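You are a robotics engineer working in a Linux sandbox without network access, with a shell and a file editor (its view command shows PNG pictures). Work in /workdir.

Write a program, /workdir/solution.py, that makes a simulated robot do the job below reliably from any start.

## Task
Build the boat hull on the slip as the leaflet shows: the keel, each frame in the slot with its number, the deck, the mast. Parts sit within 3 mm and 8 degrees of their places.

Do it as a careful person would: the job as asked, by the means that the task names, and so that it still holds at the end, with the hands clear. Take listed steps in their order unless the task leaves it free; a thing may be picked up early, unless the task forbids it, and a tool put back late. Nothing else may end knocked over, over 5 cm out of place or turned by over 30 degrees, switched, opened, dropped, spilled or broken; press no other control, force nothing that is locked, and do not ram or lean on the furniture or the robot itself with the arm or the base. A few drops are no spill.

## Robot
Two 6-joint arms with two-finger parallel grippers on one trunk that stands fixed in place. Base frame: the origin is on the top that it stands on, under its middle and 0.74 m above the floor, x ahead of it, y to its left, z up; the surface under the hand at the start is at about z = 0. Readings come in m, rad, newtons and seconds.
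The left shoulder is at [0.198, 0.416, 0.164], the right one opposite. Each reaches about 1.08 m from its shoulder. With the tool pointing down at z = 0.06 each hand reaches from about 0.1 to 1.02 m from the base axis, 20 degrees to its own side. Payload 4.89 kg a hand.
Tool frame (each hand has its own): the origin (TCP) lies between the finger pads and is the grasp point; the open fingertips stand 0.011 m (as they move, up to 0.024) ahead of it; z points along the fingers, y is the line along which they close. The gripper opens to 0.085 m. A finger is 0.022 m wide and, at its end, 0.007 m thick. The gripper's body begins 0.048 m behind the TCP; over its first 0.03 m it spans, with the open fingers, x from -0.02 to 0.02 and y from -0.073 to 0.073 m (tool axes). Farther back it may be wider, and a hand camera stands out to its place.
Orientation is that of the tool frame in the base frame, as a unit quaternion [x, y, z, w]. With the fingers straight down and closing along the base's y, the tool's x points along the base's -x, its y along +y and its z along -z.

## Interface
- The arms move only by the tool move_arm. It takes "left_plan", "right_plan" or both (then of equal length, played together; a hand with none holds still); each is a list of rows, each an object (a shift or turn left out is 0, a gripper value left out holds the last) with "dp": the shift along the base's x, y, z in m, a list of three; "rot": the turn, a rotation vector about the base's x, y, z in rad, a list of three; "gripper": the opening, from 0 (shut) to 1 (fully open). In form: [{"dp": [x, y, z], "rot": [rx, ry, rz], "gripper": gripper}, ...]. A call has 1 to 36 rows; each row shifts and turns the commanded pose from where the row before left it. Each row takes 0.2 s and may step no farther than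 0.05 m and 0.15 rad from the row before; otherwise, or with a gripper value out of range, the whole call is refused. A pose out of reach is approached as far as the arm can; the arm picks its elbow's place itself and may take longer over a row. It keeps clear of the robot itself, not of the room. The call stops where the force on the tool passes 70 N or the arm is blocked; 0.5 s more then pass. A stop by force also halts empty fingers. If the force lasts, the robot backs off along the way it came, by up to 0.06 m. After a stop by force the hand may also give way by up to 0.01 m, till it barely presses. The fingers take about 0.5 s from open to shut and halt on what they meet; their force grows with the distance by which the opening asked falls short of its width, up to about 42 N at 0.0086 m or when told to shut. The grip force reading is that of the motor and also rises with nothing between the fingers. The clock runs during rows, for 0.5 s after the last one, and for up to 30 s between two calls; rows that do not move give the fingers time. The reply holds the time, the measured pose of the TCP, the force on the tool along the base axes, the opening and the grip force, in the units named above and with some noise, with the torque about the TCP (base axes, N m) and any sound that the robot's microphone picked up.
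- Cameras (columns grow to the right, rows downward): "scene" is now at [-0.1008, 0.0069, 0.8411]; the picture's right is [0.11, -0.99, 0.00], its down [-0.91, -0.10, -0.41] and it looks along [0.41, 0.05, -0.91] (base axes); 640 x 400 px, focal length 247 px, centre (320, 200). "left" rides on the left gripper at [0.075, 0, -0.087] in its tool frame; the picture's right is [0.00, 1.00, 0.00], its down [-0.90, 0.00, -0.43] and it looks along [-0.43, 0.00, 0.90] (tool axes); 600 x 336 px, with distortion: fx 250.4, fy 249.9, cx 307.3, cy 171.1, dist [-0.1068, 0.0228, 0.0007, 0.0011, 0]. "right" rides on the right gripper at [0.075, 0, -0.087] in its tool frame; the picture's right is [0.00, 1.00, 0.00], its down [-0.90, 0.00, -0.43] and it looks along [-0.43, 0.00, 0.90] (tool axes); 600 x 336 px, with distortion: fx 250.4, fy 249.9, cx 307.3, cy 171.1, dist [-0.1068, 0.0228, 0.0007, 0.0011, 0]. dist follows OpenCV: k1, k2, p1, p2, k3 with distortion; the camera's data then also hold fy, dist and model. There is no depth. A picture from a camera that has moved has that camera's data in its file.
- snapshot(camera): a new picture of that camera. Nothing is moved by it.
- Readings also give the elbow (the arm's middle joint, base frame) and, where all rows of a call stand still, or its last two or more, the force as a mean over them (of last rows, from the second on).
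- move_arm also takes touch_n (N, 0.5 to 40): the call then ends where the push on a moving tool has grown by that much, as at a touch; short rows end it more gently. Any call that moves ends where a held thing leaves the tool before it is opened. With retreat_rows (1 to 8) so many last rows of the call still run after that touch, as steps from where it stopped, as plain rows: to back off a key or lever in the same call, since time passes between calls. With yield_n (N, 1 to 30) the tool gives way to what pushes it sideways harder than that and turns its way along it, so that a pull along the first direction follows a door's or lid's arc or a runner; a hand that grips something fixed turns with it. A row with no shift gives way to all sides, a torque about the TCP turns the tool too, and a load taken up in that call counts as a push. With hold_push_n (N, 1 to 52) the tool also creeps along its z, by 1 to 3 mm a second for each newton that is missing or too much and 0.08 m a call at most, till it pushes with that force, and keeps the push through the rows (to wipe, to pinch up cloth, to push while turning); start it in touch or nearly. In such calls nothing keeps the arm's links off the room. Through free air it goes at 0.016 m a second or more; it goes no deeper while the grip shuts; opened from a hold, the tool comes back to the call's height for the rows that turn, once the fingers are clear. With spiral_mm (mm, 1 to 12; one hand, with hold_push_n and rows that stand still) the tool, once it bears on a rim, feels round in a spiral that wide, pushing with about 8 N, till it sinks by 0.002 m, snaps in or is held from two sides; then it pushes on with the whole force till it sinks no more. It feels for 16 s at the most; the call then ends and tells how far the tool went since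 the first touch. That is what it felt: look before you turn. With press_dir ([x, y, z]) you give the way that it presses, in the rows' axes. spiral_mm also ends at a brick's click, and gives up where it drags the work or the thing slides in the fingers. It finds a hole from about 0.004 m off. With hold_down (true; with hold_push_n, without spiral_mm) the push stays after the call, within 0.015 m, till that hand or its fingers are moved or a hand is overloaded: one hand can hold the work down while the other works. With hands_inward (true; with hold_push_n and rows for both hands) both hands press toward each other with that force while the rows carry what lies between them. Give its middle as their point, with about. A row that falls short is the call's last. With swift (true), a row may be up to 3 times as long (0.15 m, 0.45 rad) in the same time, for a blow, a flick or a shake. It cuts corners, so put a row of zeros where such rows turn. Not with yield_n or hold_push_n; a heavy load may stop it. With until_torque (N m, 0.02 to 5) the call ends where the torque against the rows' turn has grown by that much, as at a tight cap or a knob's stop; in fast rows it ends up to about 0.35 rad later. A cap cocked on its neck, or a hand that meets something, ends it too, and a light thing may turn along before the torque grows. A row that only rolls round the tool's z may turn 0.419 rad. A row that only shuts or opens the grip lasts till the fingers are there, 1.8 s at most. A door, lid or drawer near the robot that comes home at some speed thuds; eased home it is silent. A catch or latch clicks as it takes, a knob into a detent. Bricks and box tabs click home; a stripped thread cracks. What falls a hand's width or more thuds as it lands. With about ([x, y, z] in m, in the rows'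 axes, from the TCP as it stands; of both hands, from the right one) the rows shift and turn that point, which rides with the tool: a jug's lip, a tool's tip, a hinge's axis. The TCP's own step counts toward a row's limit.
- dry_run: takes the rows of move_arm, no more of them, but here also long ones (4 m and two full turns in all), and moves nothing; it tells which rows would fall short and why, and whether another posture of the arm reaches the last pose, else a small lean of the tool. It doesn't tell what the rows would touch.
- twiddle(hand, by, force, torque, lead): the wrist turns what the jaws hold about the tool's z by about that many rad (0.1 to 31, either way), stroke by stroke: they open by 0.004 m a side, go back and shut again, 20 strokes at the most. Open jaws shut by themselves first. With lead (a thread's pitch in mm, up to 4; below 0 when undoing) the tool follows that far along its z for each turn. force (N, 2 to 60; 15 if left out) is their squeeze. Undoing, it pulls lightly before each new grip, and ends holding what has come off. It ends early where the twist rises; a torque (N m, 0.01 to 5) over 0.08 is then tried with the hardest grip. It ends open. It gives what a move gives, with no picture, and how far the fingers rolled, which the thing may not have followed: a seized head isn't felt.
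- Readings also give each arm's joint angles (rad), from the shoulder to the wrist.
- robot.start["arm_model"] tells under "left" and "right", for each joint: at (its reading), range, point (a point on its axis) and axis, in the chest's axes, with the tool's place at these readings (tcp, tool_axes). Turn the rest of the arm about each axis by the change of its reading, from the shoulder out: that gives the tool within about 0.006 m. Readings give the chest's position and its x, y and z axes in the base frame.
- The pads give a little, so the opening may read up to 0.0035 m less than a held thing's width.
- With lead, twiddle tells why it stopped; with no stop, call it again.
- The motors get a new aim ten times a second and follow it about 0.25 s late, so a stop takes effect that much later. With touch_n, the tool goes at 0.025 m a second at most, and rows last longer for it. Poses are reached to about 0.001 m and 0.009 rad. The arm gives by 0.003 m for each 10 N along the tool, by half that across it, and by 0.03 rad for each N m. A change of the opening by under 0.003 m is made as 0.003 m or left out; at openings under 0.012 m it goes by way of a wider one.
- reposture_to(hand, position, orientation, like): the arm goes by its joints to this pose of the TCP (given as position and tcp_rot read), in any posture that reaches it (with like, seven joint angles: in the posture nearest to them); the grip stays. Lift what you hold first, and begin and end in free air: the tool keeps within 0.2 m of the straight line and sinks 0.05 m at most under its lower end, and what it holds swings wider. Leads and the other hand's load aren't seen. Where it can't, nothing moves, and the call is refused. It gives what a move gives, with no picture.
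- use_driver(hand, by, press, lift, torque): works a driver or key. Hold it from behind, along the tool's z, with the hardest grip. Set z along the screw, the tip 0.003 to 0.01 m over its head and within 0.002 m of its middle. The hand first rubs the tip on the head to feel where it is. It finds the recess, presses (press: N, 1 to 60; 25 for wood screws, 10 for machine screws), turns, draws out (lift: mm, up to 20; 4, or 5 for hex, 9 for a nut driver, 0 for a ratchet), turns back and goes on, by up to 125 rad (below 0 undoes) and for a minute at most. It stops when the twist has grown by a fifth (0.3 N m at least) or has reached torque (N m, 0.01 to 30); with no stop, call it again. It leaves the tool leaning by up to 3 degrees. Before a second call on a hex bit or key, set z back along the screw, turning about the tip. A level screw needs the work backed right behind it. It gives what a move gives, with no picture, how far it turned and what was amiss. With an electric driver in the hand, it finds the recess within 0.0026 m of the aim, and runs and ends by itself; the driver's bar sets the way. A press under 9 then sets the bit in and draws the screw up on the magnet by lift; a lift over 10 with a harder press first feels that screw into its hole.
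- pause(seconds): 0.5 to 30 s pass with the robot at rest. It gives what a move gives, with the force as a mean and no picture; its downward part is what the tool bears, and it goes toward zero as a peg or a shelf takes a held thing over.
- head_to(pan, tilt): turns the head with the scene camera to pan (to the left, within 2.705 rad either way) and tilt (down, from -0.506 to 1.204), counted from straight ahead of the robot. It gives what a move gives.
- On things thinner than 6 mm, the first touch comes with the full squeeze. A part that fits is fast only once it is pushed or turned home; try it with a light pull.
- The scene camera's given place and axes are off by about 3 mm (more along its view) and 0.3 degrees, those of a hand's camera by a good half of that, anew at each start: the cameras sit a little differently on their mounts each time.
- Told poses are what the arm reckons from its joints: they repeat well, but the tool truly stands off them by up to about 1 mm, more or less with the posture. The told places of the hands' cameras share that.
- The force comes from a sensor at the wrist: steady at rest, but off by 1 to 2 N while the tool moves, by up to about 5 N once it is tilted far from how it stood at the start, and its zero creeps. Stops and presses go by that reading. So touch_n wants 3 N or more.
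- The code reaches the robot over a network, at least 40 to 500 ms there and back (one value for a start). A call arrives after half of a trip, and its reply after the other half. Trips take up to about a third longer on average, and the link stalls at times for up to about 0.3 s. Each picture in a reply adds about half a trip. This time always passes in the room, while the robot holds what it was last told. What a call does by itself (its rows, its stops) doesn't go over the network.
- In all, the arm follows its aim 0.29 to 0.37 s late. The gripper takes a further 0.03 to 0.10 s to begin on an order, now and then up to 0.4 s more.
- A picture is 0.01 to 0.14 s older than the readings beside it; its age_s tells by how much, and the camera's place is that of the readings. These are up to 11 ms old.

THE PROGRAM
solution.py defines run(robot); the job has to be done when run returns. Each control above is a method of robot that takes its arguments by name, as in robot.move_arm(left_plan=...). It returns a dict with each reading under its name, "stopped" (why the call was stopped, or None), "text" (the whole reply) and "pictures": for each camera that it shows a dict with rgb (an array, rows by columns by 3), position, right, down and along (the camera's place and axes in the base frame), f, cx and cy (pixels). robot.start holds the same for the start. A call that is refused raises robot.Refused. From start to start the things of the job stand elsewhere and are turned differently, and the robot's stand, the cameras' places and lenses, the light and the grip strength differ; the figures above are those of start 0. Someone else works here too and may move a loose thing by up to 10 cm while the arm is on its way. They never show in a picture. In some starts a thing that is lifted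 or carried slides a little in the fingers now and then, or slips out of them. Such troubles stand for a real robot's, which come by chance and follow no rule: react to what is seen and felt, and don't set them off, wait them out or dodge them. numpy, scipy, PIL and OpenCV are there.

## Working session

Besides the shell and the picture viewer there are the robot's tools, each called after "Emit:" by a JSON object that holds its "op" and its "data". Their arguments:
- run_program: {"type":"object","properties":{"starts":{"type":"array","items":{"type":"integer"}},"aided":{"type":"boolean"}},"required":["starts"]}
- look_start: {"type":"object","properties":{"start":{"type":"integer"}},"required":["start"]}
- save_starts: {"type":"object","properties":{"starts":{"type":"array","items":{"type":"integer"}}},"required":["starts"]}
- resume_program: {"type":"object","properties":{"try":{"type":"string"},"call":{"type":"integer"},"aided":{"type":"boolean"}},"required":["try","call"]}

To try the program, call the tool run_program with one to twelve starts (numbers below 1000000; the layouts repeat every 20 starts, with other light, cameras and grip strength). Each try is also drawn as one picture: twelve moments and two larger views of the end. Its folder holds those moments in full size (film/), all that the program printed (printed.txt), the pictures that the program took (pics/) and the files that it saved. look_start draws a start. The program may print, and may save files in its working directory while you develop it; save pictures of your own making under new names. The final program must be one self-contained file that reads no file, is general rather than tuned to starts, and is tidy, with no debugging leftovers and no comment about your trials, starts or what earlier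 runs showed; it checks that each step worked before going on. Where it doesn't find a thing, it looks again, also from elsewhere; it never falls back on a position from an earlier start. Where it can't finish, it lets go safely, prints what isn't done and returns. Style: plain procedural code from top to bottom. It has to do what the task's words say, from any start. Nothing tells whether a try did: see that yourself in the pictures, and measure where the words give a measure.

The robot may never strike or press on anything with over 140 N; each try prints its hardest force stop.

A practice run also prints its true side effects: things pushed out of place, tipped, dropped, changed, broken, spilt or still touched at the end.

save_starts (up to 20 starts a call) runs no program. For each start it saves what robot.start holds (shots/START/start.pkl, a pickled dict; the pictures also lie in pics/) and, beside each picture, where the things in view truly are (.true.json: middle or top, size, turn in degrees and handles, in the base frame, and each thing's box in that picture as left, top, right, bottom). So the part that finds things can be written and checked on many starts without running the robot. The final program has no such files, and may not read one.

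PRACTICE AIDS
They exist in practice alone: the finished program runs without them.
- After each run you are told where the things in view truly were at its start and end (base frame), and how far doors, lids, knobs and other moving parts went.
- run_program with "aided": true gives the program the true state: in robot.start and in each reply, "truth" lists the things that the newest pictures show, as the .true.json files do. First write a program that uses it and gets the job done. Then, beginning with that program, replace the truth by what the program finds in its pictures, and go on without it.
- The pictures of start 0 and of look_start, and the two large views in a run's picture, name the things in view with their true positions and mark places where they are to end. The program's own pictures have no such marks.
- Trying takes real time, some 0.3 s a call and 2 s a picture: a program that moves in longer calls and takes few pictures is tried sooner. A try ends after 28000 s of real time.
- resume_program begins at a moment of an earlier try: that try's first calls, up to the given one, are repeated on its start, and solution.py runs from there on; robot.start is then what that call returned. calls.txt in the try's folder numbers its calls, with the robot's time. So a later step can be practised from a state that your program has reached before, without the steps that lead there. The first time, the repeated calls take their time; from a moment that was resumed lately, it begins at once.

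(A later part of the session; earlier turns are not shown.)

Emit:
{"op": "run_program", "data": {"starts": [110,111,112,113,114,115,116,117,118,119]}}

```text
start 110: the program ran to its end; ended at 672 s after 363 calls; force stops 0; side effects: none; picture: runs/031_start110/film.png
truly, at the start (base frame, m): building slip middle [0.305, -0.106, 0.025], turned 7.0 degrees; boat keel middle [0.352, -0.224, 0.051], turned -3.0 degrees; bow frame middle [0.401, 0.249, 0.038], turned -100.0 degrees; fore frame middle [0.265, 0.274, 0.038], turned -100.0 degrees; midship frame middle [0.446, 0.241, 0.038], turned -100.0 degrees; aft frame middle [0.356, 0.257, 0.038], turned -100.0 degrees; stern frame middle [0.31, 0.266, 0.038], turned -100.0 degrees; boat deck middle [0.345, -0.317, 0.021], turned 177.0 degrees; boat mast middle [0.218, -0.364, 0.099], turned -93.0 degrees; leaflet middle [0.639, 0.115, 0.133], turned -89.0 degrees; pear bowl blank middle [0.68, 0.465, 0.021], turned -171.0 degrees; frame rack board middle [0.356, 0.257, 0.016], turned -100.0 degrees; keel and deck board middle [0.348, -0.29, 0.017], turned -93.0 degrees; oak bowl blank middle [0.665, 0.585, 0.017], turned -126.0 degrees; lime spindle blank middle [0.663, -0.45, 0.023], turned -169.0 degrees
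truly, at the end (base frame, m): building slip middle [0.305, -0.106, 0.025], turned 7.0 degrees; boat keel middle [0.31, -0.105, 0.055], turned 7.0 degrees; bow frame middle [0.388, -0.095, 0.058], turned 97.0 degrees; fore frame middle [0.344, -0.101, 0.058], turned 97.0 degrees; midship frame middle [0.301, -0.106, 0.058], turned 97.0 degrees; aft frame middle [0.257, -0.112, 0.058], turned 97.0 degrees; stern frame middle [0.214, -0.117, 0.058], turned 97.0 degrees; boat deck middle [0.31, -0.105, 0.101], turned 7.0 degrees; boat mast middle [0.322, -0.104, 0.135], turned -53.0 degrees; keel and deck board middle [0.348, -0.291, 0.017], turned -93.0 degrees; frame rack board middle [0.355, 0.257, 0.016], turned -101.0 degrees; lime spindle blank middle [0.663, -0.45, 0.023], turned -169.0 degrees; leaflet middle [0.639, 0.115, 0.133], turned -89.0 degrees; pear bowl blank middle [0.68, 0.465, 0.021], turned -171.0 degrees; cherry spindle blank middle [0.655, -0.535, 0.018], turned 174.0 degrees
The frame 1 slipped out of the left hand.
The hull is built.

start 111: the program ran to its end; ended at 502 s after 277 calls; force stops 0; side effects: none; picture: runs/031_start111/film.png
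truly, at the start (base frame, m): building slip middle [0.308, 0.018, 0.025], turned -70.0 degrees; boat keel middle [0.335, -0.221, 0.051], turned 5.0 degrees; bow frame middle [0.396, 0.285, 0.038], turned -114.0 degrees; fore frame middle [0.27, 0.341, 0.038], turned -114.0 degrees; midship frame middle [0.438, 0.266, 0.038], turned -114.0 degrees; aft frame middle [0.354, 0.304, 0.038], turned -114.0 degrees; stern frame middle [0.312, 0.322, 0.038], turned -114.0 degrees; boat deck middle [0.44, -0.318, 0.021], turned -170.0 degrees; boat mast middle [0.221, -0.377, 0.099], turned -85.0 degrees; leaflet middle [0.634, 0.037, 0.133], turned -92.0 degrees; pear bowl blank middle [0.68, 0.465, 0.021], turned -171.0 degrees; frame rack board middle [0.354, 0.304, 0.016], turned -114.0 degrees; oak bowl blank middle [0.665, 0.585, 0.017], turned -126.0 degrees; keel and deck board middle [0.34, -0.287, 0.017], turned -85.0 degrees
truly, at the end (base frame, m): building slip middle [0.308, 0.018, 0.025], turned -70.0 degrees; boat keel middle [0.311, 0.012, 0.055], turned -70.0 degrees; bow frame middle [0.338, -0.062, 0.058], turned -160.0 degrees; fore frame middle [0.323, -0.021, 0.058], turned -160.0 degrees; midship frame middle [0.308, 0.02, 0.058], turned -160.0 degrees; boat deck middle [0.311, 0.012, 0.101], turned -70.0 degrees; boat mast middle [0.315, 0.0, 0.135], turned -38.0 degrees; frame rack board middle [0.352, 0.304, 0.016], turned -114.0 degrees; keel and deck board middle [0.34, -0.287, 0.017], turned -85.0 degrees; lime spindle blank middle [0.663, -0.45, 0.023], turned -169.0 degrees; pear bowl blank middle [0.68, 0.465, 0.021], turned -171.0 degrees; cherry spindle blank middle [0.655, -0.535, 0.018], turned 174.0 degrees
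The hull is built.

start 112: the program ran to its end; ended at 480 s after 298 calls; force stops 0; side effects: none; picture: runs/031_start112/film.png
truly, at the start (base frame, m): building slip middle [0.341, 0.064, 0.025], turned -121.0 degrees; boat keel middle [0.348, -0.164, 0.051], turned 2.0 degrees; bow frame middle [0.4, 0.374, 0.038], turned -77.0 degrees; fore frame middle [0.266, 0.343, 0.038], turned -77.0 degrees; midship frame middle [0.445, 0.385, 0.038], turned -77.0 degrees; aft frame middle [0.355, 0.364, 0.038], turned -77.0 degrees; stern frame middle [0.31, 0.353, 0.038], turned -77.0 degrees; boat deck middle [0.349, -0.257, 0.021], turned -178.0 degrees; boat mast middle [0.226, -0.314, 0.099], turned -88.0 degrees; leaflet middle [0.632, 0.081, 0.133], turned -88.0 degrees; frame rack board middle [0.355, 0.364, 0.016], turned -77.0 degrees; pear bowl blank middle [0.68, 0.515, 0.021], turned -171.0 degrees; keel and deck board middle [0.349, -0.23, 0.017], turned -88.0 degrees; oak bowl blank middle [0.665, 0.635, 0.017], turned -126.0 degrees
truly, at the end (base frame, m): building slip middle [0.341, 0.064, 0.025], turned -121.0 degrees; boat keel middle [0.339, 0.059, 0.055], turned -120.0 degrees; bow frame middle [0.299, -0.009, 0.058], turned 150.0 degrees; fore frame middle [0.321, 0.029, 0.058], turned 150.0 degrees; midship frame middle [0.343, 0.067, 0.058], turned 150.0 degrees; aft frame middle [0.365, 0.105, 0.058], turned 149.0 degrees; stern frame middle [0.388, 0.143, 0.058], turned 149.0 degrees; boat deck middle [0.339, 0.059, 0.101], turned -120.0 degrees; boat mast middle [0.332, 0.048, 0.135], turned -30.0 degrees; frame rack board middle [0.355, 0.364, 0.016], turned -77.0 degrees; keel and deck board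 middle [0.349, -0.23, 0.017], turned -88.0 degrees; lime spindle blank middle [0.663, -0.4, 0.023], turned -169.0 degrees; cherry spindle blank middle [0.655, -0.485, 0.018], turned 174.0 degrees; leaflet middle [0.632, 0.081, 0.133], turned -88.0 degrees; walnut spindle blank middle [0.64, -0.56, 0.021], turned -178.0 degrees; pear bowl blank middle [0.68, 0.515, 0.021], turned -171.0 degrees
The hull is built.

start 113: the program ran to its end; ended at 481 s after 268 calls; force stops 0; side effects: none; picture: runs/031_start113/film.png
truly, at the start (base frame, m): building slip middle [0.295, -0.006, 0.025], turned 168.0 degrees; boat keel middle [0.368, -0.227, 0.051], turned -1.0 degrees; bow frame middle [0.394, 0.274, 0.038], turned -115.0 degrees; fore frame middle [0.269, 0.332, 0.038], turned -115.0 degrees; midship frame middle [0.436, 0.255, 0.038], turned -115.0 degrees; aft frame middle [0.352, 0.294, 0.038], turned -115.0 degrees; stern frame middle [0.311, 0.313, 0.038], turned -115.0 degrees; boat deck middle [0.413, -0.336, 0.021], turned 4.0 degrees; boat mast middle [0.239, -0.372, 0.099], turned -91.0 degrees; leaflet middle [0.63, 0.01, 0.133], turned -90.0 degrees; pear bowl blank middle [0.68, 0.465, 0.021], turned -171.0 degrees; oak bowl blank middle [0.665, 0.585, 0.017], turned -126.0 degrees; keel and deck board middle [0.366, -0.293, 0.017], turned -91.0 degrees; frame rack board middle [0.352, 0.294, 0.016], turned -115.0 degrees
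truly, at the end (base frame, m): building slip middle [0.295, -0.006, 0.025], turned 168.0 degrees; boat keel middle [0.29, -0.005, 0.055], turned 168.0 degrees; bow frame middle [0.213, 0.011, 0.058], turned 78.0 degrees; fore frame middle [0.256, 0.002, 0.058], turned 78.0 degrees; midship frame middle [0.299, -0.007, 0.058], turned 78.0 degrees; aft frame middle [0.342, -0.016, 0.058], turned 78.0 degrees; stern frame middle [0.385, -0.025, 0.058], turned 78.0 degrees; boat deck middle [0.29, -0.005, 0.101], turned 168.0 degrees; boat mast middle [0.278, -0.003, 0.135], turned -15.0 degrees; frame rack board middle [0.351, 0.294, 0.016], turned -115.0 degrees; keel and deck board middle [0.366, -0.293, 0.017], turned -91.0 degrees; lime spindle blank middle [0.663, -0.45, 0.023], turned -169.0 degrees; pear bowl blank middle [0.68, 0.465, 0.021], turned -171.0 degrees; cherry spindle blank middle [0.655, -0.535, 0.018], turned 174.0 degrees
The hull is built.

start 114: the program ran to its end; ended at 506 s after 268 calls; force stops 0; side effects: none; picture: runs/031_start114/film.png
truly, at the start (base frame, m): building slip middle [0.294, -0.094, 0.025], turned 175.0 degrees; boat keel middle [0.34, -0.214, 0.051], turned 4.0 degrees; bow frame middle [0.391, 0.292, 0.038], turned -89.0 degrees; fore frame middle [0.253, 0.29, 0.038], turned -89.0 degrees; midship frame middle [0.437, 0.292, 0.038], turned -89.0 degrees; aft frame middle [0.345, 0.291, 0.038], turned -89.0 degrees; stern frame middle [0.299, 0.29, 0.038], turned -89.0 degrees; boat deck middle [0.374, -0.393, 0.021], turned -95.0 degrees; boat mast middle [0.223, -0.369, 0.099], turned -86.0 degrees; leaflet middle [0.623, 0.003, 0.133], turned -93.0 degrees; pear bowl blank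 middle [0.68, 0.465, 0.021], turned -171.0 degrees; oak bowl blank middle [0.665, 0.585, 0.017], turned -126.0 degrees; frame rack board middle [0.345, 0.291, 0.016], turned -89.0 degrees; keel and deck board middle [0.344, -0.28, 0.017], turned -86.0 degrees
truly, at the end (base frame, m): building slip middle [0.294, -0.094, 0.025], turned 175.0 degrees; boat keel middle [0.29, -0.093, 0.055], turned 175.0 degrees; bow frame middle [0.211, -0.086, 0.058], turned 85.0 degrees; fore frame middle [0.255, -0.09, 0.058], turned 85.0 degrees; midship frame middle [0.299, -0.094, 0.058], turned 85.0 degrees; aft frame middle [0.343, -0.098, 0.058], turned 85.0 degrees; stern frame middle [0.386, -0.102, 0.058], turned 85.0 degrees; boat deck middle [0.29, -0.094, 0.101], turned 175.0 degrees; boat mast middle [0.277, -0.093, 0.135], turned -65.0 degrees; frame rack board middle [0.346, 0.291, 0.016], turned -89.0 degrees; keel and deck board middle [0.344, -0.28, 0.017], turned -86.0 degrees; lime spindle blank middle [0.663, -0.45, 0.023], turned -169.0 degrees; pear bowl blank middle [0.68, 0.465, 0.021], turned -171.0 degrees; cherry spindle blank middle [0.655, -0.535, 0.018], turned 174.0 degrees
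The hull is built.

start 115: the program ran to its end; ended at 456 s after 298 calls; force stops 0; side effects: none; picture: runs/031_start115/film.png
truly, at the start (base frame, m): building slip middle [0.348, 0.027, 0.025], turned -176.0 degrees; boat keel middle [0.338, -0.326, 0.051], turned 2.0 degrees; bow frame middle [0.386, 0.195, 0.038], turned -86.0 degrees; fore frame middle [0.249, 0.185, 0.038], turned -86.0 degrees; midship frame middle [0.432, 0.199, 0.038], turned -86.0 degrees; aft frame middle [0.34, 0.192, 0.038], turned -86.0 degrees; stern frame middle [0.295, 0.189, 0.038], turned -86.0 degrees; boat deck middle [0.387, -0.455, 0.021], turned -167.0 degrees; leaflet middle [0.643, -0.087, 0.133], turned -90.0 degrees; pear bowl blank middle [0.68, 0.365, 0.021], turned -171.0 degrees; frame rack board middle [0.34, 0.192, 0.016], turned -86.0 degrees; oak bowl blank middle [0.665, 0.485, 0.017], turned -126.0 degrees; keel and deck board middle [0.339, -0.392, 0.017], turned -88.0 degrees
truly, at the end (base frame, m): building slip middle [0.348, 0.027, 0.025], turned -176.0 degrees; boat keel middle [0.342, 0.027, 0.055], turned -176.0 degrees; bow frame middle [0.264, 0.022, 0.058], turned -86.0 degrees; fore frame middle [0.308, 0.025, 0.058], turned -86.0 degrees; midship frame middle [0.351, 0.028, 0.058], turned -86.0 degrees; aft frame middle [0.395, 0.03, 0.058], turned -86.0 degrees; stern frame middle [0.439, 0.033, 0.058], turned -86.0 degrees; boat deck middle [0.343, 0.027, 0.101], turned -177.0 degrees; boat mast middle [0.33, 0.026, 0.135], turned -27.0 degrees; keel and deck board middle [0.339, -0.392, 0.017], turned -88.0 degrees; frame rack board middle [0.34, 0.192, 0.016], turned -86.0 degrees; pear bowl blank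 middle [0.68, 0.365, 0.021], turned -171.0 degrees; leaflet middle [0.643, -0.087, 0.133], turned -90.0 degrees; lime spindle blank middle [0.663, -0.55, 0.023], turned -169.0 degrees; oak bowl blank middle [0.665, 0.485, 0.017], turned -126.0 degrees
The hull is built.

start 116: the program ran to its end; ended at 532 s after 318 calls; force stops 0; side effects: none; picture: runs/031_start116/film.png
truly, at the start (base frame, m): building slip middle [0.297, 0.068, 0.025], turned -121.0 degrees; boat keel middle [0.366, -0.164, 0.051], turned 0.0 degrees; bow frame middle [0.403, 0.332, 0.038], turned -89.0 degrees; fore frame middle [0.265, 0.329, 0.038], turned -89.0 degrees; midship frame middle [0.449, 0.333, 0.038], turned -89.0 degrees; aft frame middle [0.357, 0.331, 0.038], turned -89.0 degrees; stern frame middle [0.311, 0.33, 0.038], turned -89.0 degrees; boat deck middle [0.364, -0.257, 0.021], turned 180.0 degrees; boat mast middle [0.239, -0.31, 0.099], turned -90.0 degrees; frame rack board middle [0.357, 0.331, 0.016], turned -89.0 degrees; leaflet middle [0.63, 0.06, 0.133], turned -90.0 degrees; pear bowl blank middle [0.68, 0.515, 0.021], turned -171.0 degrees; oak bowl blank middle [0.665, 0.635, 0.017], turned -126.0 degrees; keel and deck board middle [0.365, -0.23, 0.017], turned -90.0 degrees
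truly, at the end (base frame, m): building slip middle [0.297, 0.068, 0.025], turned -121.0 degrees; boat keel middle [0.293, 0.063, 0.055], turned -121.0 degrees; bow frame middle [0.253, -0.005, 0.058], turned 149.0 degrees; fore frame middle [0.275, 0.033, 0.058], turned 149.0 degrees; midship frame middle [0.298, 0.07, 0.058], turned 149.0 degrees; aft frame middle [0.321, 0.108, 0.058], turned 149.0 degrees; stern frame middle [0.343, 0.146, 0.058], turned 149.0 degrees; boat deck middle [0.293, 0.062, 0.101], turned -121.0 degrees; boat mast middle [0.287, 0.052, 0.135], turned -32.0 degrees; frame rack board middle [0.356, 0.331, 0.016], turned -89.0 degrees; keel and deck board middle [0.365, -0.23, 0.017], turned -90.0 degrees; lime spindle blank middle [0.663, -0.4, 0.023], turned -169.0 degrees; cherry spindle blank middle [0.655, -0.485, 0.018], turned 174.0 degrees; walnut spindle blank middle [0.64, -0.56, 0.021], turned -178.0 degrees; pear bowl blank middle [0.68, 0.515, 0.021], turned -171.0 degrees; leaflet middle [0.63, 0.06, 0.133], turned -90.0 degrees
The frame 5 slipped out of the left hand.
The hull is built.

start 117: the program ran to its end; ended at 540 s after 283 calls; force stops 0; side effects: none; picture: runs/031_start117/film.png
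truly, at the start (base frame, m): building slip middle [0.286, 0.025, 0.025], turned -82.0 degrees; boat keel middle [0.362, -0.221, 0.051], turned -3.0 degrees; bow frame middle [0.398, 0.282, 0.038], turned -93.0 degrees; fore frame middle [0.26, 0.288, 0.038], turned -93.0 degrees; midship frame middle [0.444, 0.279, 0.038], turned -93.0 degrees; aft frame middle [0.352, 0.284, 0.038], turned -93.0 degrees; stern frame middle [0.306, 0.286, 0.038], turned -93.0 degrees; boat deck middle [0.356, -0.314, 0.021], turned 177.0 degrees; boat mast middle [0.229, -0.361, 0.099], turned -93.0 degrees; leaflet middle [0.622, 0.051, 0.133], turned -93.0 degrees; pear bowl blank middle [0.68, 0.465, 0.021], turned -171.0 degrees; oak bowl blank middle [0.665, 0.585, 0.017], turned -126.0 degrees; frame rack board middle [0.352, 0.284, 0.016], turned -93.0 degrees; keel and deck board middle [0.358, -0.287, 0.017], turned -93.0 degrees
truly, at the end (base frame, m): building slip middle [0.286, 0.025, 0.025], turned -82.0 degrees; boat keel middle [0.287, 0.02, 0.055], turned -82.0 degrees; bow frame middle [0.298, -0.058, 0.058], turned -172.0 degrees; midship frame middle [0.286, 0.029, 0.058], turned -172.0 degrees; aft frame middle [0.28, 0.072, 0.058], turned -172.0 degrees; stern frame middle [0.274, 0.116, 0.058], turned -172.0 degrees; boat deck middle [0.287, 0.019, 0.101], turned -82.0 degrees; boat mast middle [0.289, 0.007, 0.135], turned -22.0 degrees; frame rack board middle [0.349, 0.284, 0.016], turned -93.0 degrees; keel and deck board middle [0.358, -0.287, 0.017], turned -93.0 degrees; lime spindle blank middle [0.663, -0.45, 0.023], turned -169.0 degrees; pear bowl blank middle [0.68, 0.465, 0.021], turned -171.0 degrees; cherry spindle blank middle [0.655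, -0.535, 0.018], turned 174.0 degrees
The hull is built.

start 118: the program ran to its end; ended at 484 s after 274 calls; force stops 0; side effects: none; picture: runs/031_start118/film.png
truly, at the start (base frame, m): building slip middle [0.327, 0.024, 0.025], turned -167.0 degrees; boat keel middle [0.36, -0.228, 0.051], turned -2.0 degrees; bow frame middle [0.405, 0.295, 0.038], turned -87.0 degrees; fore frame middle [0.267, 0.287, 0.038], turned -87.0 degrees; midship frame middle [0.451, 0.298, 0.038], turned -87.0 degrees; aft frame middle [0.359, 0.293, 0.038], turned -87.0 degrees; stern frame middle [0.313, 0.29, 0.038], turned -87.0 degrees; boat deck middle [0.354, -0.321, 0.021], turned 178.0 degrees; boat mast middle [0.227, -0.369, 0.099], turned -92.0 degrees; leaflet middle [0.616, 0.095, 0.133], turned -92.0 degrees; frame rack board middle [0.359, 0.293, 0.016], turned -87.0 degrees; pear bowl blank middle [0.68, 0.465, 0.021], turned -171.0 degrees; oak bowl blank middle [0.665, 0.585, 0.017], turned -126.0 degrees
truly, at the end (base frame, m): building slip middle [0.327, 0.024, 0.025], turned -167.0 degrees; boat keel middle [0.322, 0.023, 0.055], turned -167.0 degrees; bow frame middle [0.245, 0.005, 0.058], turned -77.0 degrees; fore frame middle [0.287, 0.015, 0.058], turned -77.0 degrees; midship frame middle [0.33, 0.025, 0.058], turned -77.0 degrees; aft frame middle [0.373, 0.035, 0.058], turned -78.0 degrees; stern frame middle [0.416, 0.045, 0.058], turned -77.0 degrees; boat deck middle [0.322, 0.023, 0.101], turned -167.0 degrees; boat mast middle [0.309, 0.02, 0.135], turned -18.0 degrees; frame rack board middle [0.359, 0.293, 0.016], turned -87.0 degrees; keel and deck board middle [0.356, -0.294, 0.017], turned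 -92.0 degrees; lime spindle blank middle [0.663, -0.45, 0.023], turned -169.0 degrees; leaflet middle [0.616, 0.095, 0.133], turned -92.0 degrees; pear bowl blank middle [0.68, 0.465, 0.021], turned -171.0 degrees; cherry spindle blank middle [0.655, -0.535, 0.018], turned 174.0 degrees
The hull is built.

start 119: the program ran to its end; ended at 498 s after 271 calls; force stops 0; side effects: none; picture: runs/031_start119/film.png
truly, at the start (base frame, m): building slip middle [0.351, 0.001, 0.025], turned -106.0 degrees; boat keel middle [0.366, -0.214, 0.051], turned 0.0 degrees; bow frame middle [0.386, 0.321, 0.038], turned -62.0 degrees; fore frame middle [0.264, 0.256, 0.038], turned -62.0 degrees; midship frame middle [0.427, 0.343, 0.038], turned -62.0 degrees; aft frame middle [0.345, 0.3, 0.038], turned -62.0 degrees; stern frame middle [0.305, 0.278, 0.038], turned -62.0 degrees; boat deck middle [0.435, -0.357, 0.021], turned 161.0 degrees; boat mast middle [0.239, -0.36, 0.099], turned -90.0 degrees; leaflet middle [0.631, 0.047, 0.133], turned -91.0 degrees; pear bowl blank middle [0.68, 0.465, 0.021], turned -171.0 degrees; oak bowl blank middle [0.665, 0.585, 0.017], turned -126.0 degrees; frame rack board middle [0.345, 0.3, 0.016], turned -62.0 degrees; keel and deck board middle [0.365, -0.28, 0.017], turned -90.0 degrees
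truly, at the end (base frame, m): building slip middle [0.351, 0.001, 0.025], turned -106.0 degrees; boat keel middle [0.35, -0.005, 0.055], turned -106.0 degrees; bow frame middle [0.328, -0.081, 0.058], turned -16.0 degrees; fore frame middle [0.34, -0.039, 0.058], turned -16.0 degrees; midship frame middle [0.352, 0.003, 0.058], turned -16.0 degrees; aft frame middle [0.364, 0.046, 0.058], turned -16.0 degrees; stern frame middle [0.376, 0.088, 0.058], turned -16.0 degrees; boat deck middle [0.35, -0.005, 0.101], turned -106.0 degrees; boat mast middle [0.346, -0.017, 0.135], turned -46.0 degrees; frame rack board middle [0.346, 0.3, 0.016], turned -62.0 degrees; keel and deck board middle [0.365, -0.28, 0.017], turned -90.0 degrees; lime spindle blank middle [0.663, -0.45, 0.023], turned -169.0 degrees; pear bowl blank middle [0.68, 0.465, 0.021], turned -171.0 degrees; cherry spindle blank middle [0.655, -0.535, 0.018], turned 174.0 degrees
The hull is built.
```

```bash
cd /workdir; for r in 031_start111 031_start117; do grep snapshot runs/$r/calls.txt | tail -2; done; cat > solution.py <<'EOF'
def run(robot):
    seen={}
    for c in ("left","right","scene"):
        for t in robot.snapshot(camera=c).get("truth") or []:
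            seen[t["name"]]=t
    for k,t in seen.items():
        if "frame" in k and "rack" not in k or "boat" in k: print(k,t["centre"],t["yaw"],t["tilt"])
EOF
python3 - <<'EOF'
import cv2,numpy as np,glob
im=[]
for r in('111','117'):
    fs=sorted(glob.glob('/workdir/runs/031_start%s/pics/*.png'%r))[-2:]
    im.append(np.hstack([cv2.imread(f) for f in fs]))
cv2.imwrite('/tmp/a.png',np.vstack(im))
EOF
```

```text
272 492.0 s snapshot
273 492.5 s snapshot
278 529.3 s snapshot
279 529.9 s snapshot
```

View /tmp/a.png

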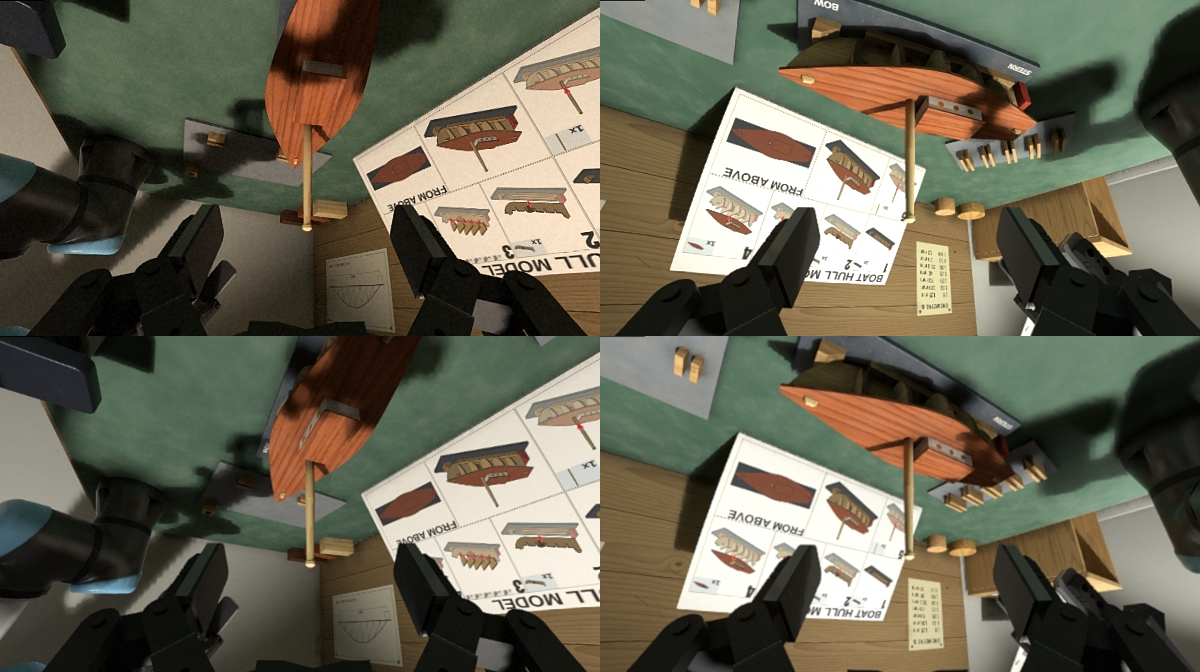

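Emit:
{"op": "resume_program", "data": {"try": "031_start111", "call": 273, "aided": true}}

```text
start 111: the program ran to its end; ended at 494 s after 3 calls; force stops 0; side effects: none; picture: runs/032_start111/film.png
truly, at the start (base frame, m): building slip middle [0.308, 0.018, 0.025], turned -70.0 degrees; boat keel middle [0.335, -0.221, 0.051], turned 5.0 degrees; bow frame middle [0.396, 0.285, 0.038], turned -114.0 degrees; fore frame middle [0.27, 0.341, 0.038], turned -114.0 degrees; midship frame middle [0.438, 0.266, 0.038], turned -114.0 degrees; aft frame middle [0.354, 0.304, 0.038], turned -114.0 degrees; stern frame middle [0.312, 0.322, 0.038], turned -114.0 degrees; boat deck middle [0.44, -0.318, 0.021], turned -170.0 degrees; boat mast middle [0.221, -0.377, 0.099], turned -85.0 degrees; leaflet middle [0.634, 0.037, 0.133], turned -92.0 degrees; pear bowl blank middle [0.68, 0.465, 0.021], turned -171.0 degrees; frame rack board middle [0.354, 0.304, 0.016], turned -114.0 degrees; oak bowl blank middle [0.665, 0.585, 0.017], turned -126.0 degrees; keel and deck board middle [0.34, -0.287, 0.017], turned -85.0 degrees
truly, at the end (base frame, m): building slip middle [0.308, 0.018, 0.025], turned -70.0 degrees; boat keel middle [0.311, 0.012, 0.055], turned -70.0 degrees; bow frame middle [0.338, -0.062, 0.058], turned -160.0 degrees; fore frame middle [0.323, -0.021, 0.058], turned -160.0 degrees; midship frame middle [0.308, 0.02, 0.058], turned -160.0 degrees; aft frame middle [0.293, 0.062, 0.058], turned -160.0 degrees; stern frame middle [0.277, 0.103, 0.058], turned -160.0 degrees; boat deck middle [0.311, 0.012, 0.101], turned -70.0 degrees; boat mast middle [0.315, 0.0, 0.135], turned -38.0 degrees; frame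 rack board middle [0.352, 0.304, 0.016], turned -114.0 degrees; keel and deck board middle [0.34, -0.287, 0.017], turned -85.0 degrees; leaflet middle [0.634, 0.037, 0.133], turned -92.0 degrees
boat keel [0.311, 0.012, 0.055] -70.0 0
bow frame [0.338, -0.062, 0.058] -160.0 0
fore frame [0.323, -0.021, 0.058] -160.0 0
midship frame [0.308, 0.02, 0.058] -160.0 0
aft frame [0.293, 0.062, 0.058] -160.0 0
stern frame [0.277, 0.103, 0.058] -160.0 0
boat deck [0.311, 0.012, 0.101] -70.0 0
boat mast [0.315, 0.0, 0.135] -38.0 0
```

Emit:
{"op": "resume_program", "data": {"try": "031_start117", "call": 279, "aided": true}}

```text
start 117: the program ran to its end; ended at 532 s after 3 calls; force stops 0; side effects: none; picture: runs/033_start117/film.png
truly, at the start (base frame, m): building slip middle [0.286, 0.025, 0.025], turned -82.0 degrees; boat keel middle [0.362, -0.221, 0.051], turned -3.0 degrees; bow frame middle [0.398, 0.282, 0.038], turned -93.0 degrees; fore frame middle [0.26, 0.288, 0.038], turned -93.0 degrees; midship frame middle [0.444, 0.279, 0.038], turned -93.0 degrees; aft frame middle [0.352, 0.284, 0.038], turned -93.0 degrees; stern frame middle [0.306, 0.286, 0.038], turned -93.0 degrees; boat deck middle [0.356, -0.314, 0.021], turned 177.0 degrees; boat mast middle [0.229, -0.361, 0.099], turned -93.0 degrees; leaflet middle [0.622, 0.051, 0.133], turned -93.0 degrees; pear bowl blank middle [0.68, 0.465, 0.021], turned -171.0 degrees; oak bowl blank middle [0.665, 0.585, 0.017], turned -126.0 degrees; frame rack board middle [0.352, 0.284, 0.016], turned -93.0 degrees; keel and deck board middle [0.358, -0.287, 0.017], turned -93.0 degrees
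truly, at the end (base frame, m): building slip middle [0.286, 0.025, 0.025], turned -82.0 degrees; boat keel middle [0.287, 0.02, 0.055], turned -82.0 degrees; bow frame middle [0.298, -0.058, 0.058], turned -172.0 degrees; fore frame middle [0.292, -0.015, 0.058], turned -172.0 degrees; midship frame middle [0.286, 0.029, 0.058], turned -172.0 degrees; aft frame middle [0.28, 0.072, 0.058], turned -172.0 degrees; stern frame middle [0.274, 0.116, 0.058], turned -172.0 degrees; boat deck middle [0.287, 0.019, 0.101], turned -82.0 degrees; boat mast middle [0.289, 0.007, 0.135], turned -22.0 degrees; frame rack board middle [0.349, 0.284, 0.016], turned -93.0 degrees; keel and deck board middle [0.358, -0.287, 0.017], turned -93.0 degrees; leaflet middle [0.622, 0.051, 0.133], turned -93.0 degrees
boat keel [0.287, 0.02, 0.055] -82.0 0
bow frame [0.298, -0.058, 0.058] -172.0 0
fore frame [0.292, -0.015, 0.058] -172.0 0
midship frame [0.286, 0.029, 0.058] -172.0 0
aft frame [0.28, 0.072, 0.058] -172.0 0
stern frame [0.274, 0.116, 0.058] -172.0 0
boat deck [0.287, 0.019, 0.101] -82.0 0
boat mast [0.289, 0.007, 0.135] -22.0 0
```

```bash
cd /workdir; cp dev/final_b.py solution.py; cmp solution.py runs/031_start111/solution.py && echo "final restored"
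```

```text
final restored
```

```bash
cd /workdir && cmp solution.py dev/final_b.py && echo same && python3 -m py_compile solution.py && wc -l solution.py && grep -nE "open\(|pickle|truth|imwrite|\.save\(" solution.py; ls runs | tail -20
```

```text
same
1878 solution.py
028_start40
028_start43
028_start46
028_start49
028_start52
028_start55
029_start31
030_start31
031_start110
031_start111
031_start112
031_start113
031_start114
031_start115
031_start116
031_start117
031_start118
031_start119
032_start111
033_start117
```

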